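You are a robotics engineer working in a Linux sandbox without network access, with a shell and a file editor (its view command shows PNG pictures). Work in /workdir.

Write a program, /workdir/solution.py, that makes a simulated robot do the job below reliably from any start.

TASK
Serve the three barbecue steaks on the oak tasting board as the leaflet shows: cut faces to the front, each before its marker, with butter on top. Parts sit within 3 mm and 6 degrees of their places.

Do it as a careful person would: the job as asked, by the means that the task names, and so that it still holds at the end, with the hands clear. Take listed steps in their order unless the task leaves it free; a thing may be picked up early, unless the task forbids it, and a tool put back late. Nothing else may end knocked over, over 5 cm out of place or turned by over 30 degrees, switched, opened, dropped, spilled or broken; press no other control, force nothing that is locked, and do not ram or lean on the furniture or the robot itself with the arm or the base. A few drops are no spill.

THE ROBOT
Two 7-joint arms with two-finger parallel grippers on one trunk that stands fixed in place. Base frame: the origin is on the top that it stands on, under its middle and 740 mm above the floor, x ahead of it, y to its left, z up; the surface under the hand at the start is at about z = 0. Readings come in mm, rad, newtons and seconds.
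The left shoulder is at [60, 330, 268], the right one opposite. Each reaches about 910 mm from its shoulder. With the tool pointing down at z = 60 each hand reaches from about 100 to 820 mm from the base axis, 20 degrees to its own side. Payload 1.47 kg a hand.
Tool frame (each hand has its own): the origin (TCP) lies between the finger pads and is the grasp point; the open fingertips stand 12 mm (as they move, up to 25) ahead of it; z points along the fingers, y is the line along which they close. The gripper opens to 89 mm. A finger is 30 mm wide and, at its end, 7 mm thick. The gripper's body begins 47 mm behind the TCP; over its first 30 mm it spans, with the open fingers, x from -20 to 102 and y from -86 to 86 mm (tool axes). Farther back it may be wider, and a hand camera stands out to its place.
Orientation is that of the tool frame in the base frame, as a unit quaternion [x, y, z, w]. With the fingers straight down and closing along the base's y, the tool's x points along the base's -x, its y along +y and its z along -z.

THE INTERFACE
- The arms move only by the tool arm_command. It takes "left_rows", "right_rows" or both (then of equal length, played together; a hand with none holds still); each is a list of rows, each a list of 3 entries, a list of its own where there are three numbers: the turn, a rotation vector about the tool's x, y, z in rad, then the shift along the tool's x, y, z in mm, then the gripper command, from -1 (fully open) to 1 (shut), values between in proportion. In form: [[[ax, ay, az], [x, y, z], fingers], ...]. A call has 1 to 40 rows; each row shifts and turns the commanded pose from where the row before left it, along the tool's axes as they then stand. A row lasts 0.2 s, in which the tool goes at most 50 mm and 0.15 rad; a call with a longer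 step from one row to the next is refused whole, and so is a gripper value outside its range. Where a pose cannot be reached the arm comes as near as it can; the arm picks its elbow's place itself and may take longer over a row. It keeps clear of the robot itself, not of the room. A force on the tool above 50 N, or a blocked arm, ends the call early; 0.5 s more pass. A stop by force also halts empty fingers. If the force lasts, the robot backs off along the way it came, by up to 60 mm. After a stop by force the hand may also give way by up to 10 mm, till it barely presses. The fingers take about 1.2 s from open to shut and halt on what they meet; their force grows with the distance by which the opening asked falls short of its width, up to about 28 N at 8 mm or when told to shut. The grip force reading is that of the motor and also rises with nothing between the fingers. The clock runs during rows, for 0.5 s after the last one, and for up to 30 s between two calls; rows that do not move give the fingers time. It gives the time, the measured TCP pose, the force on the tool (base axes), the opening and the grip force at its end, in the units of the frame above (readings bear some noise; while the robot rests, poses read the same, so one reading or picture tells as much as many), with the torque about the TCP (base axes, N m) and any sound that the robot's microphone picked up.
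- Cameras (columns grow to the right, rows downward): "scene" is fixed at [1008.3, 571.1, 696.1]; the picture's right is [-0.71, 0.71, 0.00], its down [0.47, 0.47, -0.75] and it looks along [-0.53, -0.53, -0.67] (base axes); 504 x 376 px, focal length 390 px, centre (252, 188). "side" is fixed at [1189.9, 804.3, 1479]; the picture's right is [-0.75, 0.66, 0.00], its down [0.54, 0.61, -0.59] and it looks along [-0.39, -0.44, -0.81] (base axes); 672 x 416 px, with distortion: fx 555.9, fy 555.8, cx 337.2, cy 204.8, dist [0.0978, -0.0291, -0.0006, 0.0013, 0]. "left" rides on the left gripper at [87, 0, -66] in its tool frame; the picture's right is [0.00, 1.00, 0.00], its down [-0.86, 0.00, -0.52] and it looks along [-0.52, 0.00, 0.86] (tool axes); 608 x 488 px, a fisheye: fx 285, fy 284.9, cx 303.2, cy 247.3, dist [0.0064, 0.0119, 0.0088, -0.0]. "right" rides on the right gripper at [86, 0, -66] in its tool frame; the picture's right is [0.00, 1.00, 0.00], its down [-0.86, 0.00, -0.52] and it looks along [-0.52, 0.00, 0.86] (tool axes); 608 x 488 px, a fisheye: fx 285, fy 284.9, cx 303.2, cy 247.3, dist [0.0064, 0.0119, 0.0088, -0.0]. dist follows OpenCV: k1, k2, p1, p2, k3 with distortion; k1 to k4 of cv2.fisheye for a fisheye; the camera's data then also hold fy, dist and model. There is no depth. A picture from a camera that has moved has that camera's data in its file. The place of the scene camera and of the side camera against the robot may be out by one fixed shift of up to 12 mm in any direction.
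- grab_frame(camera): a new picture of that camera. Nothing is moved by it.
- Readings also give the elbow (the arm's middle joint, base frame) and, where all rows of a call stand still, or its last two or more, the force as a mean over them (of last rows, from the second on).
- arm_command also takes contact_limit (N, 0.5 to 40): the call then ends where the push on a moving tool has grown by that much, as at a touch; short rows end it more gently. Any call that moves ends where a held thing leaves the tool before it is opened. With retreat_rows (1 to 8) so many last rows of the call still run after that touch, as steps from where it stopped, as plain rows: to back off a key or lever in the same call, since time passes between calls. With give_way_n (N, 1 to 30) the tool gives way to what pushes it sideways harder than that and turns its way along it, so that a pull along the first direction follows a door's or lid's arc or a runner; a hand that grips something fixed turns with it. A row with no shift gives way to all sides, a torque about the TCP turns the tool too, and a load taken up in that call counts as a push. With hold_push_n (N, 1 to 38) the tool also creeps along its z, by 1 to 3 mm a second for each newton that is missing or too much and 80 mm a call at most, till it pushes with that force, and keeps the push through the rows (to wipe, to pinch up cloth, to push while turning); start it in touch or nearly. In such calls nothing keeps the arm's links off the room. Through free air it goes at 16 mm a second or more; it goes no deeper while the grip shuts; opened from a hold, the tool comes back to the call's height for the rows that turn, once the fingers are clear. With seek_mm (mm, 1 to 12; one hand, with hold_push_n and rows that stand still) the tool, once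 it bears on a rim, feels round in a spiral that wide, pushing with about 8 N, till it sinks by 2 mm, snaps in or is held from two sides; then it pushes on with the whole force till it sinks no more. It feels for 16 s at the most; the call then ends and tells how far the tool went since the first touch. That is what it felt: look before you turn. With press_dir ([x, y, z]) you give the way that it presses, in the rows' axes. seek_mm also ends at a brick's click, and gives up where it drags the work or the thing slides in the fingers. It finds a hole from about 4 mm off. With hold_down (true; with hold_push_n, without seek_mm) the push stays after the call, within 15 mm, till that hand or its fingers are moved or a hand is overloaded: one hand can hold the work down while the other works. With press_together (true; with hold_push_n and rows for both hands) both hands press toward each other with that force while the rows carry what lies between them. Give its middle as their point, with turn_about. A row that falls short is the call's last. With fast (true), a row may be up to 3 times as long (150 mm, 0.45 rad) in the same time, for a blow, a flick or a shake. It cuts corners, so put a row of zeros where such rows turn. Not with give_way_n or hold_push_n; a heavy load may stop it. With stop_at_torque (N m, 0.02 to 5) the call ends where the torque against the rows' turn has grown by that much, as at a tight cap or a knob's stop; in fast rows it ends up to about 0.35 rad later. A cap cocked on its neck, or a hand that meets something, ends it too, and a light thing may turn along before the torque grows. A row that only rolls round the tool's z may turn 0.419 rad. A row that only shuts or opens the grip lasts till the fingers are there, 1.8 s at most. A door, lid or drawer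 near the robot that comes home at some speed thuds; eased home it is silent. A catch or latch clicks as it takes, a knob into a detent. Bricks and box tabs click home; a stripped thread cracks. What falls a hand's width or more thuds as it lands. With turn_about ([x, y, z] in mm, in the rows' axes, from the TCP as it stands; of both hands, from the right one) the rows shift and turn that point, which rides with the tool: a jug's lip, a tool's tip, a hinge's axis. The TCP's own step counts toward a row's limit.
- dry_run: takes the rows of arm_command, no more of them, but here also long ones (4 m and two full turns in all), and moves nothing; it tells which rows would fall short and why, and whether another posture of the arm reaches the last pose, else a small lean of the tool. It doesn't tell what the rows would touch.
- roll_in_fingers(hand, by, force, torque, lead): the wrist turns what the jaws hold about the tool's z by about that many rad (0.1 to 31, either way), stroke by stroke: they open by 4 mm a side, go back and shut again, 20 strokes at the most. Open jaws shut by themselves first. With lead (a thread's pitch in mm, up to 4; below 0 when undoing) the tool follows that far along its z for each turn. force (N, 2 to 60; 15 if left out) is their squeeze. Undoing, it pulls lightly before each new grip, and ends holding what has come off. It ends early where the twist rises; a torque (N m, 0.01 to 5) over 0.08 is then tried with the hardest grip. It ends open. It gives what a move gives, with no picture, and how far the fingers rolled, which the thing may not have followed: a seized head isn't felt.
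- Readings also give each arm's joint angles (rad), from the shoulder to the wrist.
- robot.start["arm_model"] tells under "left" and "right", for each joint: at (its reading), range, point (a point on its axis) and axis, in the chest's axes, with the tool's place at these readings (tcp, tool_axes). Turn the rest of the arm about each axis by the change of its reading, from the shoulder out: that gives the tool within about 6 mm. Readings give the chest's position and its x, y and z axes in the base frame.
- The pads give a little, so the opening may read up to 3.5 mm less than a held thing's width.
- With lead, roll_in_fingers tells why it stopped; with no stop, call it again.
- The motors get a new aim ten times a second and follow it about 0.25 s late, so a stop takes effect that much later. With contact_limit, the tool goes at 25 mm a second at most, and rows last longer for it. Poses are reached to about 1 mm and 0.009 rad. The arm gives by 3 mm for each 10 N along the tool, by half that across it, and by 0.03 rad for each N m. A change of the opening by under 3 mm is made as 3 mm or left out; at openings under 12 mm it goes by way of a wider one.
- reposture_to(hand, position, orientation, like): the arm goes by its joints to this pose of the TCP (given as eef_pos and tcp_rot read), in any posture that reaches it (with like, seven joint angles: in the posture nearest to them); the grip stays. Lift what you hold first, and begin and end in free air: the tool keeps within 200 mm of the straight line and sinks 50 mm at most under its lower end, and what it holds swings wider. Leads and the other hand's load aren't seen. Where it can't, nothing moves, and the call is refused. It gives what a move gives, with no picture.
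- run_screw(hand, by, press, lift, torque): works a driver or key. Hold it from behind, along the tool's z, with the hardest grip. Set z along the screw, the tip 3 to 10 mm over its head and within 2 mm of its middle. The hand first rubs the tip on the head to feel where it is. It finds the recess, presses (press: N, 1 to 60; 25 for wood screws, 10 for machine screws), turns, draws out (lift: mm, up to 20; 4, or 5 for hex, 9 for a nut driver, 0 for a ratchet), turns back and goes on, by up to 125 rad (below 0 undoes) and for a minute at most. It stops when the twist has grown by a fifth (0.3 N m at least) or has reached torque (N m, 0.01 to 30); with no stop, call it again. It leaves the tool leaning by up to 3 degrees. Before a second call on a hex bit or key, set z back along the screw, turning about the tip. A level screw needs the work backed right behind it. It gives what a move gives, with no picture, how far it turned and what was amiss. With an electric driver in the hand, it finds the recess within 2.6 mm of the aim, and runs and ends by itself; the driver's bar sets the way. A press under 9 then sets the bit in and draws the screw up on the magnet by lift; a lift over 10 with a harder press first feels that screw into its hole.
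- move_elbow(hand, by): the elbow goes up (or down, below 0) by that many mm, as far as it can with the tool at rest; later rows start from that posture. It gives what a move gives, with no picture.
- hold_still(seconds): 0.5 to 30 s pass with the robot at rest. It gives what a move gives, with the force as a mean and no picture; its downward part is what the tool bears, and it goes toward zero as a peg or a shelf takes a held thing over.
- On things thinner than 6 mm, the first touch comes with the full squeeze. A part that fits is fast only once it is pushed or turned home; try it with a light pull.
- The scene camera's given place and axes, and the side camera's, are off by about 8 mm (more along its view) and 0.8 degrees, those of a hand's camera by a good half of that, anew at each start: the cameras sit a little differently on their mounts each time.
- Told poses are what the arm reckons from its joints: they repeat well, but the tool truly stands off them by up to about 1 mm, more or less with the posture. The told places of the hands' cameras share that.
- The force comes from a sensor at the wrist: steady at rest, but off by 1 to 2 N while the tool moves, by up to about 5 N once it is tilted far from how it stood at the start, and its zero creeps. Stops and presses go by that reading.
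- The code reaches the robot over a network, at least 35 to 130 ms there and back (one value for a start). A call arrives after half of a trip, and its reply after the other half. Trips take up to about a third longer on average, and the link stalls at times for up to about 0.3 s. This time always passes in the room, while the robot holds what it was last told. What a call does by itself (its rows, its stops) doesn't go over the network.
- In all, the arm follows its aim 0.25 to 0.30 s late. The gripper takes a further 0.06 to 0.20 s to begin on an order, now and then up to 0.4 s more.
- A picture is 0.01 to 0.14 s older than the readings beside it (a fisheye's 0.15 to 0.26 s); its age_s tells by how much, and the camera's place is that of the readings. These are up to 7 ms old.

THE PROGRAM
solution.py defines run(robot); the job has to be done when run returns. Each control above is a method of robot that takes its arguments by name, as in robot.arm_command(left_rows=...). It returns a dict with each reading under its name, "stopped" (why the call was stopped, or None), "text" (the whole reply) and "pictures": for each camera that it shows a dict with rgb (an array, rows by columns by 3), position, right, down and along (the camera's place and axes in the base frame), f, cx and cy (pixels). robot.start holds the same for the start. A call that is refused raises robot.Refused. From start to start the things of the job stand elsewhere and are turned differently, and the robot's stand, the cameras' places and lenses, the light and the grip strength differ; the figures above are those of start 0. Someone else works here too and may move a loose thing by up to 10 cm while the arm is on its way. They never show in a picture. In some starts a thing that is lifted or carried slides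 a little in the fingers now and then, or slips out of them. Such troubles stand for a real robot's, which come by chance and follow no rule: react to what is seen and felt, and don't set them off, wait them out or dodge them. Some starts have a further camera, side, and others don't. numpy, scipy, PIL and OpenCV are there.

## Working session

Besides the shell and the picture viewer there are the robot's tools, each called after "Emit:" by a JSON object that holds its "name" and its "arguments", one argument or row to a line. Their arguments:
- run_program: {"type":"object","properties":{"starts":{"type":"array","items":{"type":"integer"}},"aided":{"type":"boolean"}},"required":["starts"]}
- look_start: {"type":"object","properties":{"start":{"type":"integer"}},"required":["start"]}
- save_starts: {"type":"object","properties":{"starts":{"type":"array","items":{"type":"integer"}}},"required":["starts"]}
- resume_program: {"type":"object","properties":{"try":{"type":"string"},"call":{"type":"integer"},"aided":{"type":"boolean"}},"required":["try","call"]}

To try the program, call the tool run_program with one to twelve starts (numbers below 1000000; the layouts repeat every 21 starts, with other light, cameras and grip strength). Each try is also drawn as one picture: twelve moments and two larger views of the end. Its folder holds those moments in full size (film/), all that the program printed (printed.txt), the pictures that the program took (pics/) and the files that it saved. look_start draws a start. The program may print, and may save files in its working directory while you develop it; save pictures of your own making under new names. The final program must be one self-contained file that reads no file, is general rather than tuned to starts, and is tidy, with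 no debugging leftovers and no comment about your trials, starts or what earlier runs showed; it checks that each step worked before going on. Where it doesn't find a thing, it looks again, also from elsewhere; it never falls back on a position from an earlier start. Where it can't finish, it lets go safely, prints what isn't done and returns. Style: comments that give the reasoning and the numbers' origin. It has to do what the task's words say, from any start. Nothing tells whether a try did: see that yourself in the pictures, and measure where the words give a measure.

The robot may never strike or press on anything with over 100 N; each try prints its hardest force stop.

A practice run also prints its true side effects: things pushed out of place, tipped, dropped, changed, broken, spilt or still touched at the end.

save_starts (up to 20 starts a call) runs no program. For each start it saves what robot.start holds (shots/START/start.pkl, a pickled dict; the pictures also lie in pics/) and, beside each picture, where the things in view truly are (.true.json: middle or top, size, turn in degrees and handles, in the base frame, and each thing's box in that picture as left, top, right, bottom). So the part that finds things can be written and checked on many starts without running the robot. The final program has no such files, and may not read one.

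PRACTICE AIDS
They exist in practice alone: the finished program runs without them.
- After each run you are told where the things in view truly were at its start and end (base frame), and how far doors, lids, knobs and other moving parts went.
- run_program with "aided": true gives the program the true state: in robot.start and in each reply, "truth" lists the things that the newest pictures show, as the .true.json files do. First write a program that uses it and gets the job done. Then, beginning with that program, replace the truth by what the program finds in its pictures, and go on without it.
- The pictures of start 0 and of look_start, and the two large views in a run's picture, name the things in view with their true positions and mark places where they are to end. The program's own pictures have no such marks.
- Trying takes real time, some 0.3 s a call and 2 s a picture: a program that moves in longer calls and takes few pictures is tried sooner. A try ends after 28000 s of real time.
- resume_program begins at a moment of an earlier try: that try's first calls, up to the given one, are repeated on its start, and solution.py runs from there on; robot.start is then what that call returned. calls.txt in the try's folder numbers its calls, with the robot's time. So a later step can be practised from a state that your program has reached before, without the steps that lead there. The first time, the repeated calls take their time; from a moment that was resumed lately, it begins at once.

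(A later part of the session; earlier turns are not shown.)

```bash
cd /workdir && cat src/b_shapes.py src/a_colours.py | cut -c1-220
```

```text
# ---------------------------------------------------------------- shapes

class Solid:
    """A convex piece of one colour. A patch is only colour on another piece and has no outline to trust."""

    def __init__(self, colour, *outlines, patch=False):
        self.colour, self.patch = COLOUR[colour], patch
        points = np.vstack(outlines)
        hull = ConvexHull(points)
        self.corners = points[hull.vertices]
        self.middle = (self.corners.min(0) + self.corners.max(0)) / 2
        self.radius = norm(self.corners - self.middle, axis=1).max()
        self.planes, plane_of = np.unique(hull.equations.round(5), axis=0, return_inverse=True)
        pairs = [(plane_of[i], plane_of[j], np.delete(hull.simplices[i], k))
                 for i, others in enumerate(hull.neighbors) for k, j in enumerate(others)
                 if plane_of[i] < plane_of[j]]
        self.sides = np.array([pair[:2] for pair in pairs])
        self.edges = points[np.array([pair[2] for pair in pairs])]
        self.triangles = points[hull.simplices]

    def outside(self, points):
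        """About how far points lie outside; negative within."""
        return (points @ self.planes[:, :3].T + self.planes[:, 3]).max(-1)

    def entry(self, eye, rays):
        """How far along each unit ray the piece begins; infinite for a miss."""
        slope = rays @ self.planes[:, :3].T
        crossing = -(self.planes[:, :3] @ eye + self.planes[:, 3]) / np.where(slope == 0, 1e-12, slope)
        near = np.where(slope < 0, crossing, -np.inf).max(1)
        far = np.where(slope >= 0, crossing, np.inf).min(1)
        return np.where((near < far) & (near > 0), near, np.inf)

    def outline(self, eye):
        """The edges between the faces that the eye sees and those that it does not."""
        seen = self.planes[:, :3] @ eye + self.planes[:, 3] > 0
        return self.edges[seen[self.sides[:, 0]] != seen[self.sides[:, 1]]]

    def creases(self, eye, up):
        """The sharp edges that the eye sees between a top and a wall, and for each the way down the wall."""
        normals = self.planes[self.sides, :3]
        seen = np.sum(normals * unit(eye - self.edges[:, :1]), axis=2).min(1) > 0.15
        rise = (normals[:, 0] - normals[:, 1]) @ up
        sharp = seen & (np.sum(normals[:, 0] * normals[:, 1], axis=1) < 0.3) & (abs(rise) > 0.6)
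        return self.edges[sharp], ((normals[:, 1] - normals[:, 0]) * np.sign(rise)[:, None])[sharp]

    def skin(self, spacing):
        """Points spread evenly over the surface."""
        a, b, c = self.triangles.transpose(1, 0, 2)
        area = np.cumsum(norm(np.cross(b - a, c - a), axis=1) / 2)
        count = ceil(area[-1] / spacing ** 2)
        pick = np.searchsorted(area, (np.arange(count) + 0.5) / count * area[-1])
        u, v = (np.arange(count) * np.array([[0.7549], [0.5698]]) + 0.5) % 1  # a low-discrepancy sequence
        u, v = np.where(u + v > 1, [1 - u, 1 - v], [u, v])
        return a[pick] + u[:, None] * (b - a)[pick] + v[:, None] * (c - a)[pick]


def circle(diameter, z, x=0, y=0):
    angles = np.arange(32) * pi / 16
    return np.c_[x + diameter / 2 * np.cos(angles), y + diameter / 2 * np.sin(angles), np.full(32, z)]


def oblong(width, length, z, radius=0, x=0, y=0):
    """A rectangle with rounded corners, anticlockwise."""
    arc = np.linspace(0, pi / 2, 5 if radius else 1)
    return np.array([[x + sx * (width / 2 - radius) + radius * cos(a + k * pi / 2),
                      y + sy * (length / 2 - radius) + radius * sin(a + k * pi / 2), z]
                     for k, (sx, sy) in enumerate([(1, 1), (-1, 1), (-1, -1), (1, -1)]) for a in arc])


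def block(colour, xs, ys, zs, **options):
    return Solid(colour, list(itertools.product(xs, ys, zs)), **options)


def turned(colour, *rings, **options):
    """A round piece from (z, diameter) pairs."""
    return Solid(colour, *[circle(diameter, z) for z, diameter in rings], **options)


def plate(colour, thickness, *levels):
    """A flat upright piece from (z, width) pairs."""
    return Solid(colour, *[oblong(width, thickness, z) for z, width in levels])


# Every shape has its origin in the middle of its foot, z up and its front toward -y. The sizes were
# measured by fitting these models to close pictures from the hand cameras.

def dish():
    return [Solid("iron", oblong(52.4, 86.2, 0, 4.5), oblong(56.1, 89.9, 1.2, 5.8), oblong(57.7, 91.5, 3.9, 5.8),
                  oblong(57.7, 91.5, 17.4, 5.8), oblong(56.6, 90.4, 17.9, 5.3))]


def steak(core):
    def section(y, width, top, slant=0):
        side = width / 2
        half = [(side - 6, 0), (side - 1.8, 1.8), (side, 6), (side, top - 6), (side - 1.8, top - 1.8), (side - 6, top)]
        return np.array([[sign * x, y + slant * z, z] for x, z in half for sign in (1, -1)])

    face = section(-36.2, 43.6, 28.2, 0.73)
    inner = face.mean(0) + (face - face.mean(0)) * 0.72
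    return [Solid("crust", face, section(15, 43.6, 28.2), section(28.8, 37.4, 27.4), section(34.4, 27, 25.7),
                  section(36.2, 19, 22.8)),
            Solid(core, inner, inner - 0.2 * Y, patch=True)]


def butter():
    return [turned("butter", (0, 23.7), (12, 23.7))]


def marker(colour):
    return [plate(colour, 3.9, (36.5, 23.6), (39.6, 42.5), (42.6, 45.6), (60.8, 45.6), (63, 43.6), (64, 39.2)),
            plate(colour, 3.9, (0, 19.8), (3, 23.6), (37, 23.6))]


def dip(cup, filling):
    return [turned(cup, (9.5, 36), (12.5, 43.8), (32, 43.8)), turned(cup, (0, 32.5), (1.8, 36), (9.5, 36)),
            turned(filling, (32, 36), (32.2, 36), patch=True)]


def bottle():
    return [Solid("sauce", oblong(47, 23, 0, 6), oblong(53, 29, 1.4, 8), oblong(55.4, 31.3, 4.7, 9),
                  oblong(55.4, 31.3, 90.4, 9), circle(20, 113.5)),
            turned("sauce", (113.5, 20), (120.6, 20)), turned("teal", (120.6, 25.6), (138, 25.6)),
            block("label", (-21, 21), (-15.8, 15.8), (22, 82), patch=True),
            block("orange", (-21, 21), (-15.9, 15.9), (40, 62), patch=True)]


def mill():
    return [turned("walnut", (0, 37), (2.5, 41.8), (16.5, 41.8), (49, 32.9)),
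            turned("walnut", (49, 32.9), (74, 39.8), (77, 26)),
            turned("walnut", (77, 26), (84, 38.4), (98.4, 38.4), (105.6, 23)), turned("walnut", (105.6, 7), (113.3, 7))]


def brush():
    return [turned("bristle", (97, 14.7), (114, 22), (125.5, 22.3), (129, 16.8)), turned("white", (83, 14.7), (97, 14.7)),
            turned("handle", (0, 8.5), (1.8, 11.8), (83, 11.8))]


def gripper(opening):
    """The hand in its tool frame: pads first, then links and body, last what its own camera never sees."""
    tip, inner = fingertip(opening), opening / 2
    pads, links = [], []
    for side in (1, -1):
        pads += [block("hand", (-15.5, 15.5), (side * inner, side * (inner + 7.5)), (tip - 9, tip)),
                 block("hand", (-15.5, 15.5), (side * inner, side * (inner + 14)), (tip - 46, tip - 8))]
        corners = [(inner, tip - 40), (inner + 18, tip - 38), (inner + 44, tip - 66), (inner + 44, tip - 80),
                   (40, -100), (0, -60), (inner, tip - 52)]
        links.append(Solid("hand", [(x, side * y, z) for x in (-17, 17) for y, z in corners]))
    body = Solid("hand", oblong(42, 104, -48), oblong(76, 104, -85), oblong(76, 90, -140))
    stalk = Solid("hand", oblong(30, 24, -85, x=85), oblong(30, 24, -145, x=25))
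    return pads + links + [body, stalk, block("hand", (73, 113), (-20, 20), (-96, -56)),
                           block("hand", (-54, 0), (-25, 25), (-115, -72)), turned("hand", (-300, 100), (-140, 100))]


def fingertip(opening):
    """How far the fingertips stand ahead of the tool's origin."""
    return np.sqrt(55 ** 2 - (opening / 2 - 9) ** 2) - 30


BOARD_TOP = 22
COLUMNS = (-122, -42, 38)
# Rims of the board's pockets, as they lie in its top; the front of the board is toward -y.
RIMS = [rim for x in COLUMNS for rim in (oblong(59.6, 93.6, BOARD_TOP, 0, x, 12), oblong(25.3, 5.3, BOARD_TOP, 0, x, 86),
                                         circle(37.7, BOARD_TOP, x, -74))]
RIMS += [oblong(57.7, 33.6, BOARD_TOP, 0, 124, 72), circle(43.6, BOARD_TOP, 124, 0), circle(13.6, BOARD_TOP, 124, -68)]


class Shape:
    """Convex pieces in one frame, with points on their common surface."""

    def __init__(self, solids, rims=()):
        self.solids, self.rims = solids, rims
        self.bulk = [solid for solid in solids if not solid.patch]
        self.corners = np.vstack([solid.corners for solid in self.bulk])
        self.low, self.high = self.corners.min(0), self.corners.max(0)
        self.middle = (self.low + self.high) / 2
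        self.radius = norm(self.corners - self.middle, axis=1).max()
        self.spacing = max(2.5, self.radius / 7)
        self.skin, self.normals, self.colours = self.sample(self.spacing)

    def sample(self, spacing):
        """Points on the surface with their normals and colours."""
        points = [solid.skin(spacing) for solid in self.bulk]
        normals = np.vstack([solid.planes[(p @ solid.planes[:, :3].T + solid.planes[:, 3]).argmax(1), :3]
                             for solid, p in zip(self.bulk, points)])
        colours = np.repeat([solid.colour for solid in self.bulk], [len(p) for p in points])
        points = np.vstack(points)
        for solid in self.solids:
            if solid.patch:
                colours[solid.outside(points) < 0.3] = solid.colour
        bare = self.outside(points + 0.2 * normals) > 0
        return points[bare], normals[bare], colours[bare]

    def outside(self, points):
        return np.min([solid.outside(points) for solid in self.bulk], axis=0)


class Thing:
    """A rigid thing and where it is believed to be."""

    def __init__(self, name, shape, pose=None):
        self.name, self.shape, self.pose = name, shape, pose
        self.checked = False  # seen from close by since it was last touched
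        self.fallen = False  # it was missed since it was last put down, so it may lie in any way

    @property
    def centre(self):
        return moved(self.pose, self.shape.middle)

    def outside(self, points):
        return self.shape.outside(moved(inv(self.pose), points))


@lru_cache(maxsize=None)
def hand_shape(opening, seen=False):
    return Shape(gripper(opening)[:7 if seen else None])


def slab(colour, outline, low, high):
    """A thing that is known only by its outline from above."""
    levels = [np.c_[outline[:, :2], np.full(len(outline), z)] for z in (low, high)]
    return Thing(colour, Shape([Solid(colour, *levels)]), np.eye(4))


def board():
    return [block("oak", (-165, 165), (-105, 105), (0, BOARD_TOP))]


def pine_tray():
    return [block("pine", (-119.4, 119.4), (-149.5, 149.5), (0, 8.8)), block("pine", (-110, 110), (103.3, 126.7), (8.8, 25))]


def white_tray():
    return [block("tray", (-119.4, 119.4), (-149.5, 149.5), (0, 8.8)), block("tray", (64, 96), (89, 121), (8.8, 35))]


def leaflet():
    return [Solid("paper", oblong(420, 2, 0), oblong(420, 2, 283, y=147))]


# Points along the leaflet's top edge and the upper halves of its sides.
LEAFLET_EDGES = np.vstack([np.linspace((-210, 147, 283), (210, 147, 283), 43)]
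                          + [np.linspace((x, 73, 141), (x, 147, 283), 16) for x in (-210, 210)])


# ---------------------------------------------------------------- colours

# How each material looks to a hand camera that is balanced to show the table as (150, 150, 150): its
# spread in tone, then colours along the line from its shaded side to its lit or glossy one.
PALETTE = {
    "unknown": (0.30, (30, 25, 20), (120, 90, 70), (230, 220, 210)),
    "floor": (0.04, (85, 66, 40), (135, 112, 78), (165, 150, 125)),
    "table": (0.025, (97, 89, 78), (151, 152, 152), (185, 189, 195)),
    "hand": (0.06, (20, 18, 14), (38, 35, 30), (60, 58, 55)),
    "oak": (0.04, (113, 80, 50), (192, 149, 104), (200, 167, 135)),
    "pine": (0.03, (129, 109, 81), (198, 177, 142), (229, 211, 182)),
    "tray": (0.025, (160, 156, 148), (212, 214, 210), (250, 255, 255)),
    "paper": (0.04, (160, 156, 152), (205, 205, 205), (245, 245, 250)),
    "cloth": (0.07, (90, 30, 26), (150, 55, 55), (180, 90, 90)),
    "iron": (0.055, (12, 11, 9), (31, 31, 34), (54, 56, 63)),
    "crust": (0.075, (80, 42, 30), (101, 66, 54), (122, 104, 102)),
    "rare": (0.04, (130, 44, 41), (142, 57, 54), (142, 75, 68)),
    "medium": (0.03, (169, 101, 89), (184, 117, 105), (192, 133, 122)),
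    "well": (0.025, (125, 100, 80), (140, 116, 97), (150, 128, 112)),
    "butter": (0.04, (150, 135, 73), (228, 228, 155), (232, 243, 195)),
    "red": (0.08, (95, 26, 18), (135, 50, 40), (185, 105, 95)),
    "pink": (0.04, (105, 58, 46), (138, 80, 70), (225, 152, 162)),
    "brown": (0.04, (57, 39, 22), (90, 70, 50), (136, 114, 100)),
    "green": (0.06, (58, 70, 54), (76, 96, 82), (100, 135, 132)),
    "barbecue": (0.06, (71, 32, 23), (78, 44, 36), (170, 168, 178)),
    "white": (0.035, (139, 120, 90), (185, 175, 160), (255, 255, 255)),
    "chili": (0.04, (165, 100, 66), (208, 121, 70), (222, 134, 78)),
    "orange": (0.06, (145, 66, 30), (165, 98, 68), (210, 160, 135)),
    "cream": (0.025, (190, 172, 152), (225, 217, 198), (245, 244, 232)),
    "sauce": (0.055, (62, 35, 27), (59, 47, 44), (115, 113, 114)),
    "label": (0.07, (26, 46, 40), (41, 61, 54), (60, 88, 86)),
    "teal": (0.06, (36, 58, 52), (50, 88, 86), (75, 125, 130)),
    "walnut": (0.055, (54, 39, 30), (64, 53, 48), (90, 84, 82)),
    "bristle": (0.10, (103, 22, 13), (124, 35, 30), (160, 58, 55)),
    "handle": (0.035, (110, 86, 54), (140, 115, 78), (190, 165, 125)),
}
COLOUR = {name: index for index, name in enumerate(PALETTE)}
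TONE_LOW, TONE_STEP, TONE_COUNT = map(np.array, ([-3, -0.9, -1.3], [0.125, 0.04, 0.04], [32, 64, 46]))
SHADE = np.array([-1, 0.1, -0.17])  # what shadow does to a tone: only the room's warm light is left


def tone(rgb):
    """Brightness, redness and blueness on log scales, so that a colour cast is the same shift for all."""
    return np.log((np.asarray(rgb, np.float32) + 6) / 156) @ np.float32([[1 / 3, 1, 0], [1 / 3, -1, -1], [1 / 3, 0, 1]])


def tone_cell(tones):
    cells = np.clip((tones - TONE_LOW) / TONE_STEP + 0.5, 0, TONE_COUNT - 1).astype(int)
    return np.ravel_multi_index(np.moveaxis(cells, -1, 0), TONE_COUNT)


def likelihoods():
    """For each material and cell of tone, the log of how likely the material is to look so."""
    table = []
    for spread, *colours in PALETTE.values():
        a, b, c = tone(colours)
        line = np.vstack([np.linspace(a, b, 12), np.linspace(b, c, 12)])
        often = np.r_[np.linspace(0.5, 1.5, 12), np.linspace(1.5, 0.5, 12)] / len(line)
        counts = sum(np.bincount(tone_cell(line + depth * SHADE), share * often, TONE_COUNT.prod())
                     for depth, share in ((0, 0.62), (0.35, 0.2), (0.7, 0.12), (1.1, 0.06))).reshape(TONE_COUNT)
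        width = np.array([min(0.12 + spread, 0.5), spread, spread]) / TONE_STEP
        table.append((0.85 * gaussian_filter(counts, width) + 0.15 * gaussian_filter(counts, 2 * width)).ravel())
    # Highlights, prints and blurred borders let any material look like anything now and then.
    return np.log(np.float32(table) + 0.1 * table[0] + 1e-6, dtype=np.float32)


LIKELY = likelihoods()
TYPICAL = tone([colours[2] for colours in PALETTE.values()])
```

```bash
cd /workdir && cat src/c_vision.py
```

```text
# ---------------------------------------------------------------- pictures

COARSE = 3  # pictures are searched at a third of their resolution


class View:
    """A picture from a hand's fisheye camera, with the tool's pose at that moment."""

    def __init__(self, picture, arm):
        self.rgb = np.asarray(picture["rgb"], np.uint8)
        self.size = np.array(self.rgb.shape[1::-1])
        self.focal = np.array([picture["f"], picture.get("fy", picture["f"])])
        self.centre = np.array([picture["cx"], picture["cy"]])
        self.dist = picture["dist"]
        self.arm, self.tool, self.loaded = arm, arm.pose, bool(arm.load)
        self.hand = Thing("hand", hand_shape(round(arm.opening), seen=True), arm.pose)
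        self.coarse = cv2.blur(self.rgb, (COARSE, COARSE))[1::COARSE, 1::COARSE]

    @property
    def eye(self):
        return self.tool @ self.arm.mount

    def bend(self, angle):
        square, (k1, k2, k3, k4) = angle * angle, self.dist
        return 1 + square * (k1 + square * (k2 + square * (k3 + square * k4)))

    def pixels(self, local):
        off_axis = np.hypot(local[..., 0], local[..., 1]) + 1e-9
        angle = np.arctan2(off_axis, local[..., 2])
        return local[..., :2] * (angle * self.bend(angle) / off_axis)[..., None] * self.focal + self.centre

    def project(self, points):
        return self.pixels(moved(inv(self.eye), points))

    def inside(self, pixels):
        """Which pixels lie within the lens's circle and above the gripper's body, which fills the lowest rows."""
        return ((pixels > 5) & (pixels < self.size - [6, 68])).all(-1) & (norm(pixels - self.centre, axis=-1) < 1.05 * self.focal[0])

    def cell(self, pixels):
        """The index of the coarse cell for each pixel."""
        column, row = np.moveaxis((np.clip(pixels, 0, self.size - 3) + 0.5).astype(int) // COARSE, -1, 0)
        return row * self.coarse.shape[1] + column

    def balance(self, things):
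        """Finds the picture's colour cast as the commonest misfit of the large surfaces."""
        points = np.mgrid[150:710:12, -700:700:12, 0:1].reshape(3, -1).T
        points = points[self.inside(self.project(points))]
        _, _, colours = first_hits(self.eye[:3, 3], points, [self.hand] + things)
        large = np.isin(colours, [COLOUR[name] for name in ("table", "oak", "pine", "tray")])
        misfit = tone(self.coarse.reshape(-1, 3)[self.cell(self.project(points[large]))]) - TYPICAL[colours[large]]
        scaled = misfit / [0.3, 0.04, 0.04]
        near = np.exp(-0.5 * cdist(scaled[::8], scaled, "sqeuclidean"))
        # The table is grey and everything else here is warmer, so bluer misfits get the benefit of doubt.
        best = (near.sum(1) * np.exp(3 * (misfit[::8, 2] - misfit[::8, 1]))).argmax()
        self.cast = near[best] @ misfit / near[best].sum()
        self.codes = self.encode(self.coarse).ravel()

    def encode(self, rgb):
        """Cells of balanced tone. Red is the first channel to overflow, which must not turn white into cyan."""
        tones = tone(rgb) - self.cast
        full = rgb[..., 0] > 248
        tones[full] = np.clip(tones[full], [-9, 0, -9], [9, 9, 0])
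        return tone_cell(tones)

    def expect(self, things):
        """Sets, for each coarse cell, how far off the known things are and how well they explain it."""
        pixels = np.stack(np.meshgrid(*[np.arange(1, n, COARSE) for n in self.size]), -1).reshape(-1, 2)
        bent = norm((pixels - self.centre) / self.focal, axis=1) + 1e-9
        angle = bent / self.bend(bent / self.bend(bent))
        local = np.c_[(pixels - self.centre) / self.focal * (np.sin(angle) / bent)[:, None], np.cos(angle)]
        self.depth, _, colours = first_hits(self.eye[:3, 3], moved(self.eye, local), [self.hand] + things)
        # The leaflet shows pictures of the very things that are looked for, and the cloth has their red.
        self.depth[~self.inside(pixels) | np.isin(colours, [COLOUR["paper"], COLOUR["cloth"]])] = 0
        self.background = np.logaddexp(LIKELY[colours, self.codes], LIKELY[COLOUR["unknown"], self.codes] - 1)


def first_hits(eye, points, things):
    """For the ray through each point: how far it goes, and the thing (by index) and colour that it meets."""
    rays = unit(points - eye)
    nearest, who, colour = np.full(len(rays), np.inf), np.full(len(rays), -1), np.full(len(rays), COLOUR["floor"])

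    def passing(centre, radius, among):
        along = rays[among] @ (centre - eye)
        return among[(norm(centre - eye) ** 2 - along ** 2 < radius ** 2) & (along > -radius)]

    for index, thing in enumerate(things):
        near = passing(thing.centre, thing.shape.radius, np.arange(len(rays)))
        for solid in thing.shape.solids if len(near) else ():
            close = passing(moved(thing.pose, solid.middle), solid.radius, near)
            if len(close):
                distance = solid.entry((eye - thing.pose[:3, 3]) @ thing.pose[:3, :3], rays[close] @ thing.pose[:3, :3])
                first = distance < nearest[close]
                nearest[close[first]], who[close[first]], colour[close[first]] = distance[first], index, solid.colour
    return nearest, who, colour


def paint(shape, poses, views):
    """For each pose: how much better than the background the shape explains its pixels, and their number."""
    merit, area = np.zeros((2, len(poses)))
    for view in views:
        local = inv(view.eye) @ poses
        turns = local[:, :3, :3].transpose(0, 2, 1)
        points = shape.skin @ turns + local[:, None, :3, 3]
        facing = -np.sum(points * (shape.normals @ turns), axis=2)
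        pose, point = np.nonzero(facing > 0)
        distance, cells = norm(points[pose, point], axis=1), view.cell(view.pixels(points[pose, point]))
        size = facing[pose, point] / distance ** 3 * (distance < view.depth[cells] + 8) * (shape.spacing * view.focal[0]) ** 2
        odds = np.clip(LIKELY[shape.colours[point], view.codes[cells]] - view.background[cells], -3, 3)
        merit += np.bincount(pose, size * odds, len(poses))
        area += np.bincount(pose, size, len(poses))
    return merit, area


class Edges:
    """Points about 3 pixels apart on the edges that a thing should show in a view."""

    def __init__(self, thing, view, others):
        self.view, eye, shape = view, view.eye[:3, 3], thing.shape
        local_eye = moved(inv(thing.pose), eye)
        if shape.rims:
            # Of a board, only the edges of its top face: those at its foot are blurred by shadows.
            loops = [oblong(*np.ptp(shape.corners, axis=0)[:2], BOARD_TOP)] + [rim[::-1] for rim in shape.rims]
            lines = np.vstack([np.stack([loop, np.roll(loop, -1, 0)], 1) for loop in loops])
            pieces = [(lines, np.cross(lines[:, 1] - lines[:, 0], Z), True)]
        else:
            pieces = [(*solid.creases(local_eye, thing.pose[2, :3]), True) for solid in shape.bulk]
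            for solid in shape.bulk:
                lines = solid.outline(local_eye)
                pieces.append((lines, lines[:, 0] - solid.middle, False))
        lines, outward = (np.vstack([piece[k] for piece in pieces]) for k in (0, 1))
        crease = np.repeat([piece[2] for piece in pieces], [len(piece[0]) for piece in pieces])
        across = np.cross(lines[:, 1] - lines[:, 0], lines[:, 0] - local_eye)
        lengths = norm(across, axis=1) / norm(lines.mean(1) - local_eye, axis=1) ** 2 * view.focal[0]
        ends = np.cumsum(np.r_[0, lengths])
        stations = np.arange(1.5, ends[-1], max(3, ends[-1] / 500))
        line = np.searchsorted(ends, stations) - 1
        share = ((stations - ends[line]) / lengths[line])[:, None]
        points = moved(thing.pose, lines[line, 0] * (1 - share) + lines[line, 1] * share)
        normals = unit(across * np.sign((across * outward).sum(1))[:, None])[line] @ thing.pose[:3, :3].T
        pixels = view.project(points)
        steps = view.project(points + normals) - pixels
        scale = norm(steps, axis=1)  # pixels for each mm
        scene = [thing, view.hand] + [other for other in others if other is not thing]
        margin = normals * (1.5 / scale)[:, None]
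        depth, who, colour = first_hits(eye, np.vstack([points - margin, points + margin]), scene)
        (owner, behind), (inner, outer) = np.split(who, 2), np.split(colour, 2)
        foremost = np.minimum(*np.split(depth, 2)) > norm(points - eye, axis=1) - 6 - 8 / scale
        keep = view.inside(pixels) & (owner == 0) & (behind != 1) & foremost & ((inner != outer) | crease[line])
        self.points, self.normals, self.pixels, self.scale = points[keep], normals[keep], pixels[keep], scale[keep]
        self.directions, self.inner, self.outer = unit(steps[keep]), inner[keep], outer[keep]
        self.hidden = np.sum(view.inside(pixels) & (owner > 1))
        self.shaded = view.loaded and not shape.rims

    def search(self, reach):
        """Looks across each edge for the picture's own; sets where it is (mm outward) and how clear."""
        offsets = np.arange(-reach - 4, reach + 4.1, 0.5)
        along = self.directions[:, None, ::-1] * [1, -1]
        line = self.pixels[:, None] + offsets[:, None] * self.directions[:, None]
        profile = np.mean([cv2.remap(self.view.rgb, np.float32(line + side * along), None, cv2.INTER_CUBIC)
                           for side in (-1, 0, 1)], axis=0)
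        slope = gaussian_filter1d(profile, 1.2, axis=1, order=1) * 2
        # A wall is darker than the top beside it, unless that is in the hand's shadow; any other edge has the
        # thing's colour on its inner side.
        crease = (self.inner == self.outer)[:, None]
        strength = np.where(crease & (not self.shaded), -slope.sum(2) / 1.73, norm(slope, axis=2))
        codes = self.view.encode(profile)
        own = np.tanh((LIKELY[self.inner[:, None], codes] - LIKELY[self.outer[:, None], codes]) / 3)
        own = gaussian_filter1d(own, 1.5, axis=1)
        fitting = np.where(crease, 1, np.clip(0.4 + np.roll(own, 5, 1) - np.roll(own, -5, 1), 0.05, 1))
        peak = (strength >= np.roll(strength, 1, 1)) & (strength > np.roll(strength, -1, 1)) & (abs(offsets) <= reach)
        merit = peak * np.sqrt(np.maximum(strength, 0)) * fitting * np.exp(-0.5 * (offsets / reach) ** 2)
        best, rows = merit[:, 1:-1].argmax(1) + 1, np.arange(len(merit))
        a, b, c = (strength[rows, best + k] for k in (-1, 0, 1))
        self.found = (offsets[best] + 0.25 * np.clip((a - c) / np.minimum(a - 2 * b + c, -1e-6), -2, 2)) / self.scale
        self.weight = np.clip((b * peak[rows, best] - 3) / 10, 0, 1) * fitting[rows, best]


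def fit(thing, views, others, slack, reaches=(6, 4, 2.5, 2), frame=None):
    """Moves a thing till its edges lie on those in the views; gives the share of them that do.

    slack is how far its pose may be out, along (mm) and about (degrees) the axes of frame.
    """
    frame = shift(*thing.centre) if frame is None else frame
    start, change = thing.pose, np.zeros(6)
    stiffness = np.diag(1 / np.r_[slack[:3], np.radians(slack[3:])] ** 2)
    share = 0
    for reach in reaches:
        edges = [Edges(thing, view, others) for view in views]
        hidden, edges = sum(e.hidden for e in edges), [e for e in edges if len(e.points)]
        if not edges:
            return 0
        for e in edges:
            e.search(reach)
        points, normals, scale, found, weight = (np.concatenate([getattr(e, name) for e in edges])
                                                 for name in ("points", "normals", "scale", "found", "weight"))
        normals = normals @ frame[:3, :3]
        arms = moved(inv(frame), points) - change[:3]
        slopes = np.c_[normals, np.cross(arms, normals)] * scale[:, None]
        step = np.zeros(6)
        for width in (reach, reach / 2, reach / 4, reach / 4):
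            miss = found * scale - slopes @ step
            trust = weight / (1 + (miss / width) ** 2)
            step = np.linalg.solve(slopes.T * trust @ slopes + stiffness,
                                   slopes.T * trust @ (found * scale) - stiffness @ change)
        change = np.r_[change[:3] + step[:3], turn_of(turn(step[3:]) @ turn(change[3:]))]
        thing.pose = frame @ shift(*change[:3]) @ turn(change[3:]) @ inv(frame) @ start
        share = np.sum(weight * np.exp(-miss ** 2)) / (len(miss) + hidden / 3 + 10)  # a glimpse proves little
    return share


def calibrate(arm, views, board, others):
    """Finds how a hand's camera sits from views of the board at several turns of the wrist."""
    seen = []
    for view in views:
        # Till now the camera's own error shifts the board by 10 mm and more, and it may be taken the wrong way round.
        for angle, x, y in itertools.product((0, 180), (0, -15, 15), (0, -15, 15)):
            guess = Thing(board.name, board.shape, shift(x, y) @ board.pose @ about(Z, angle))
            if fit(guess, [view], others, (8, 8, 6, 1, 1, 1), (12, 9, 6, 4, 3, 2, 2)) > 0.65:
                seen.append((view.tool, inv(view.eye) @ guess.pose))
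                board.pose = board.pose @ about(Z, angle)
                break
    if len(seen) < 3:
        return False

    def misses(x):
        mount, pose = MOUNT @ shift(*x[:3]) @ turn(x[3:6]), board.pose @ shift(*x[6:9]) @ turn(x[9:])
        errors = [inv(pose) @ tool @ mount @ relative for tool, relative in seen]
        # The joints place the tool within 0.4 mm; the board lies flat on the top, which is at z = 0.
        return np.concatenate([np.r_[e[:3, 3] / [0.4, 0.4, 0.4], turn_of(e) / 0.004] for e in errors]
                              + [[pose[2, 3] / 0.5], pose[2, :2] / 0.004, x[:3] / 10, x[3:6] / 0.02])

    result = least_squares(misses, np.zeros(12), x_scale="jac")
    x = result.x
    arm.mount = MOUNT @ shift(*x[:3]) @ turn(x[3:6])
    board.pose = board.pose @ shift(*x[6:9]) @ turn(x[9:])
    return abs(result.fun).max() < 6
```

```bash
cd /workdir && cat src/e_search.py
```

```text
# ---------------------------------------------------------------- finding things

class Kind(Shape):
    """A sort of thing: its shape, the ways it may lie, and how many turns about its axis leave it the same."""

    def __init__(self, name, solids, attitudes=(), fold=1, rims=()):
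        super().__init__(solids, rims)
        self.name, self.fold = name, fold
        self.attitudes = [np.eye(4)] + [about(axis, angle) for axis, angle in attitudes]

    def tumbles(self):
        """Attitudes 45 degrees apart, for a part that has fallen and may lean anyhow."""
        rolls = range(0, 360 // self.fold, 45) if self.fold else [0]
        return [about(X, tilt) @ about(Z, roll) for tilt in (45, 90, 135) for roll in rolls] + [np.eye(4), about(X, 180)]

    def equivalents(self, pose):
        """The poses that look the same as this one."""
        count = self.fold or 24
        return np.array([pose @ about(Z, 360 * k / count) for k in range(count)])

    def off(self, pose, goal):
        """How far, in mm at its middle and in degrees, a thing of this kind is from a goal."""
        distance = norm(moved(pose, self.middle) - moved(goal, self.middle))
        if self.fold == ROUND:
            return distance, lean(inv(goal) @ pose)
        return distance, min(gap(pose, same)[1] for same in self.equivalents(goal))


ROUND = 0  # as a fold: the same at every turn
BOARD = Kind("board", board(), rims=RIMS)
LEAFLET = Kind("leaflet", leaflet())
TRAYS = [Kind("pine tray", pine_tray()), Kind("white tray", white_tray())]
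DISH = Kind("dish", dish(), [], 2)
STEAKS = [Kind(f"{name} steak", steak(name), [(Y, 40), (Y, -40), (Y, 90), (Y, -90), (X, 180)])
          for name in ("rare", "medium", "well")]
BUTTER = Kind("butter", butter(), [(X, 40), (X, 90)], ROUND)
MARKERS = [Kind(f"{name} marker", marker(colour), [(X, 90)], 2)
           for name, colour in (("rare", "red"), ("medium", "pink"), ("well", "brown"))]
DIPS = [Kind(f"{name} dip", dip(cup, filling), [(X, 20), (X, 90)], ROUND) for name, cup, filling in
        (("barbecue", "green", "barbecue"), ("chili", "white", "chili"), ("horseradish", "orange", "cream"))]
BOTTLE = Kind("bottle", bottle(), [(X, 90), (Y, 90)], 2)
MILL = Kind("mill", mill(), [(X, 91)], ROUND)
BRUSH = Kind("brush", brush(), [(X, 87.5)], ROUND)
# Things of one shape are looked for together and then told apart by their colours.
FAMILIES = [[BOARD], [LEAFLET], TRAYS[:1], TRAYS[1:], [DISH], STEAKS, [BUTTER], [BOTTLE], [MILL], [BRUSH], DIPS, MARKERS]
LARGE, TALL = [BOARD, LEAFLET, *TRAYS], [BOTTLE, MILL, BRUSH]
EVERYWHERE = (180, -660), (760, 660)
RANDOM = np.random.default_rng(0)


def ground(places, things):
    """The height of the topmost known surface at each place."""
    sky = np.array([500, 0, 1e6])
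    points = np.c_[places[:, :2], np.zeros(len(places))]
    return norm(points - sky, axis=1) - first_hits(sky, points, things)[0]


def best_views(views, place, count):
    """The nearest views that show a place clear of the fingers."""
    def shows(view):
        return view.inside(view.project(place)) and first_hits(view.eye[:3, 3], place[None], [view.hand])[1][0] < 0

    return sorted(filter(shows, views), key=lambda view: norm(view.eye[:3, 3] - place))[:count]


def plan(views, points, colours):
    """How far the views agree that each point shows one of these colours, as log odds against the background."""
    total, count = np.zeros((2, len(points)))
    for view in views:
        cells = view.cell(view.project(points))
        seen = norm(points - view.eye[:3, 3], axis=1) < np.minimum(view.depth[cells] + 8, 650)
        total += seen * np.clip(LIKELY[np.c_[colours], view.codes[cells]].max(0) - view.background[cells], -3, 3)
        count += seen
    return (total - 2) / (count + 1)


def wide_area(views, colour, low, high, border):
    """The largest area of a colour, as a list with one slab; empty if it is no larger than a part."""
    grid = np.mgrid[0:900:6, -900:900:6, 0:1][..., 0].transpose(1, 2, 0) + max(high / 2, 0) * Z
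    odds = plan(views, grid.reshape(-1, 3), [COLOUR[colour]]).reshape(grid.shape[:2])
    areas, _ = label(binary_opening(odds > 0.5, np.ones((3, 3))))
    sizes = np.bincount(areas[areas > 0], minlength=1)
    if sizes.max() * 6 ** 2 < 90 ** 2:
        return []
    outline = cv2.convexHull(np.float32(grid[maximum_filter(areas == sizes.argmax(), 1 + border // 3), :2]))
    return [slab(colour, cv2.approxPolyDP(outline, 5, True)[:, 0], low, high)]


def seeds(kind, views, known, region):
    """Places at which the views agree on a patch of the kind's colours, the clearest first."""
    (low, high), step = region, 12 if kind in LARGE else 4
    grid = np.mgrid[low[0]:high[0]:step, low[1]:high[1]:step].transpose(1, 2, 0)
    places = grid.reshape(-1, 2)
    floor, found = ground(places, known), []
    size = np.sort(kind.high - kind.low)[1] / step
    # One level is just over what lies there, the other near the top of a thing that stands in a holder.
    for level in (np.maximum(floor, 0) + 6, np.clip(floor, 0, 12) + 0.8 * kind.high[2]):
        points = np.c_[places, level]
        odds = np.where(floor > -1, plan(views, points, np.unique(kind.colours)), -1).reshape(grid.shape[:2])
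        patch = gaussian_filter(np.maximum(odds, -0.5), size / 6)
        patch -= 0.5 * np.maximum(gaussian_filter(odds, size), 0)  # wide areas of the colour are something else
        peaks = np.flatnonzero((patch == maximum_filter(patch, ceil(size))) & (patch > -0.3))
        found += [(patch.flat[i], points[i]) for i in peaks]
    chosen = []
    for _, place in sorted(found, key=lambda item: -item[0]):
        if all(norm(place[:2] - other[:2]) > size * step / 2 for other in chosen):
            chosen.append(place)
    return chosen


def turns(vectors):
    poses = np.tile(np.eye(4), (len(vectors), 1, 1))
    poses[:, :3, :3] = Rotation.from_rotvec(vectors).as_matrix()
    return poses


def settle(kind, attitude, wobble, seed, views, known):
    """The pose near a seed that best explains the colours: random tries, drawn ever closer round the best."""
    corners, count = moved(attitude, kind.corners - kind.middle), 200
    spread = np.ptp(corners[:, :2], axis=0).max() / 4
    # The leaflet stands at the back, to be read from the front.
    yaws = RANDOM.normal(pi / 2, 0.2, (count, 1)) if kind is LEAFLET else RANDOM.uniform(-pi, pi, (count, 1))
    poses = turns(yaws * Z) @ attitude
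    poses[:, :2, 3] = seed[:2] + RANDOM.normal(0, spread * 0.7, (count, 2))
    loose = kind not in LARGE
    floor = np.maximum(ground(poses[:, :3, 3], known), 0) * loose
    floor[::2] = np.minimum(floor[::2], 10)  # it may stand in a holder or pocket, not on it
    poses[:, 2, 3] = floor - corners[:, 2].min()
    for scale in (1, 0.6, 0.35, 0.2, 0):
        merit = paint(kind, poses @ shift(*-kind.middle), views)[0]
        best = np.argsort(-merit)[:8]
        if not scale:
            return poses[best[0]] @ shift(*-kind.middle), merit[best[0]]
        poses = np.tile(poses[best], (12, 1, 1))
        jitter = RANDOM.normal(0, scale, (len(poses), 6)) * (np.arange(len(poses)) >= 8)[:, None]
        poses[:, :3, :3] = turns(jitter[:, 3:] * [wobble * loose, wobble * loose, 0.3])[:, :3, :3] @ poses[:, :3, :3]
        poses[:, :3, 3] += jitter[:, :3] * [spread / 2, spread / 2, 3 * loose]


def spun(kind, pose, angle):
    """A pose turned about the thing's own axis."""
    return pose @ shift(*kind.middle) @ about(Z, angle) @ shift(*-kind.middle)


def odds(thing, views):
    """Mean log odds, over the pixels that a thing should cover, that it is there."""
    merit, area = paint(thing.shape, thing.pose[None], views)
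    return merit[0] / (area[0] + 100)


def candidates(kind, count, views, known, region, fallen):
    """Fitted guesses for a kind, each with a mark for how well edges and colours agree, and its views."""
    large = kind in LARGE
    slack = (30, 30, 0.3, 0.1, 0.1, 8) if large else (5, 5, 4, 15, 15, 10)
    for seed in seeds(kind, views, known, region)[:count + 3]:
        near = best_views(views, seed, 5)
        starts = [(attitude, 0.04) for attitude in kind.attitudes[:1] + kind.attitudes]
        starts += [(attitude, 0.25) for attitude in kind.tumbles() if fallen and not large]
        tries = sorted((settle(kind, *start, seed, near, known) for start in starts), key=lambda item: -item[1])
        poses = [pose for pose, merit in tries[:7 if fallen else 3] if merit > 0.6 * tries[0][1] or large]
        if fallen and not large:  # a shadow or a dark pocket beside it may have drawn the colours' guess aside
            poses += [shift(*step) @ pose for pose in poses[:1] for step in circle(24, 0)[::4]]
        if kind is LEAFLET:  # the white arms beside it make its colour a poor guide along its width
            poses = [pose @ shift(x) for pose in poses for x in (-80, 0, 80)]
        for pose in poses:
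            rough = Thing(kind.name, kind, pose)
            fit(rough, near, known, slack, (32, 22, 14, 9, 6) if large else (7,))
            for angle in (0, 180) if kind.fold == 1 else (0,):
                thing = Thing(kind.name, kind, spun(kind, rough.pose, angle))
                share = fit(thing, near, known, slack, (5, 3, 2))
                # A tray's holder is small, so a tie goes to the usual way round, with the holder at the back.
                mark = share + 0.2 * odds(thing, near) + 0.03 * thing.pose[1, 0] * (kind in TRAYS)
                rests = ground(thing.centre[None], known) > -1 and (large or moved(thing.pose, kind.corners)[:, 2].min() > -6)
                # The board is first looked for with cameras whose errors are not yet known, so its edges fit badly.
                if rests and mark > 0.55 and share > (0.1 if kind is BOARD else 0.35 if large else 0.25):
                    yield mark, thing, near


def overlap(a, b):
    """Whether two guesses claim the same room."""
    return any(np.mean(q.outside(moved(p.pose, p.shape.skin)) < 1) > 0.25 for p, q in ((a, b), (b, a)))


def search(kinds, views, known, region=EVERYWHERE, fallen=False):
    """Looks for one thing of each kind in the list; gives those that it finds."""
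    found = []
    for family in FAMILIES:
        wanted = [kind for kind in kinds if kind in family]
        if not wanted:
            continue
        for view in views:
            view.expect(known + found)
        guesses = [guess for kind in dict.fromkeys(wanted)
                   for guess in candidates(kind, len(wanted), views, known + found, region, fallen)]
        best = []
        for _, thing, near in sorted(guesses, key=lambda guess: -guess[0]):
            if len(best) < len(wanted) and not any(overlap(thing, other) for other, _ in best):
                best.append((thing, near))
        namings = [[Thing(kind.name, kind, thing.pose) for kind, (thing, _) in zip(order, best)]
                   for order in itertools.permutations(wanted, len(best))]
        found += max(namings, key=lambda things: sum(odds(thing, near) for thing, (_, near) in zip(things, best)))
    return found


def refit(thing, views, things, seats=(), reaches=(8, 5, 3, 2)):
    """Fits a part anew and gives the share of its edges that were found.

    A free fit is unsure of height and tilt, so the part is taken to rest flat on a level top, or in one of the
    seats (each a pose, and whether a pocket holds it there), wherever that explains the views about as well.
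    """
    others, before = [other for other in things if other is not thing], thing.pose
    kind, share = thing.shape, fit(thing, views, others, (3, 3, 2, 6, 6, 4), reaches)
    up = max((same[:3, :3] @ attitude[2, :3] for same in kind.equivalents(thing.pose) for attitude in kind.attitudes),
             key=lambda direction: direction[2])
    flat = shift(*thing.centre) @ turn(swing(up, Z)) @ shift(*-thing.centre) @ thing.pose
    corners = moved(flat, (kind.corners - kind.middle) * 1.05 + kind.middle)
    foot = moved(flat, kind.corners)[:, 2].min()
    levels = ground(np.vstack([thing.centre, corners[corners[:, 2] < foot + 2]]), others)

    def resting(pose, pocket):
        guess = Thing(kind.name, kind, pose)
        if pocket:
            return fit(guess, views, others, (0.5, 0.5, 0.5, 1, 1, 0.6), (2.5, 2)), guess.pose
        return fit(guess, views, others, (3, 3, 0.05, 0.01, 0.01, 4), reaches[1:]), guess.pose

    rests = [(0.75 * share, thing.pose)]
    if up[2] > cos(radians(12)) and levels.max() - 1 < levels[0] < 12 and abs(foot - levels[0]) < 6:
        rests.append(resting(shift(z=levels[0] - foot) @ flat, False))
    for seat, pocket in seats:
        if np.all(np.less(kind.off(thing.pose, seat), (7, 12))):
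            rests.append(resting(seat if pocket else shift(z=seat[2, 3] - flat[2, 3]) @ flat, pocket))
        elif kind.off(before, seat)[0] < 3:
            rests.append(resting(seat if pocket else before, pocket))
    agreed, thing.pose = max(rests, key=lambda rest: rest[0])
    return max(agreed, share)


def flecked(thing, height, views):
    """Whether the butter's face at this height shows dark flecks; None if no view has it clear and near."""
    face = moved(thing.pose, np.vstack([circle(diameter, height) for diameter in np.arange(1, 18, 1.5)]))
    normal, darkest = unit(face.mean(0) - thing.centre), []
    for view in best_views(views, face.mean(0), 4):
        eye = view.eye[:3, 3]
        clear = np.all(first_hits(eye, face, [view.hand, thing])[1] == 1)
        if clear and normal @ unit(eye - thing.centre) > 0.45 and norm(eye - thing.centre) < 230:
            # Shadows shade the face smoothly; only the flecks are darker than their near surroundings.
            red = view.rgb[..., 0]
            around = cv2.morphologyEx(red, cv2.MORPH_CLOSE, np.ones((5, 5), np.uint8))
            column, row = np.round(view.project(face)).astype(int).T
            darkest.append(np.percentile(red[row, column] / np.maximum(around[row, column], 1), 2))
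    log("flecks", height=height, darkest=darkest)
    return min(darkest) < 0.9 if darkest else None


def turn_flecks_up(thing, views):
    """The butter looks the same either way up but for its flecks; turns its pose over if they say so."""
    if flecked(thing, 12, views) is not True and (flecked(thing, 0, views) or flecked(thing, 12, views) is False):
        thing.pose = thing.pose @ shift(z=12) @ about(X, 180)
```

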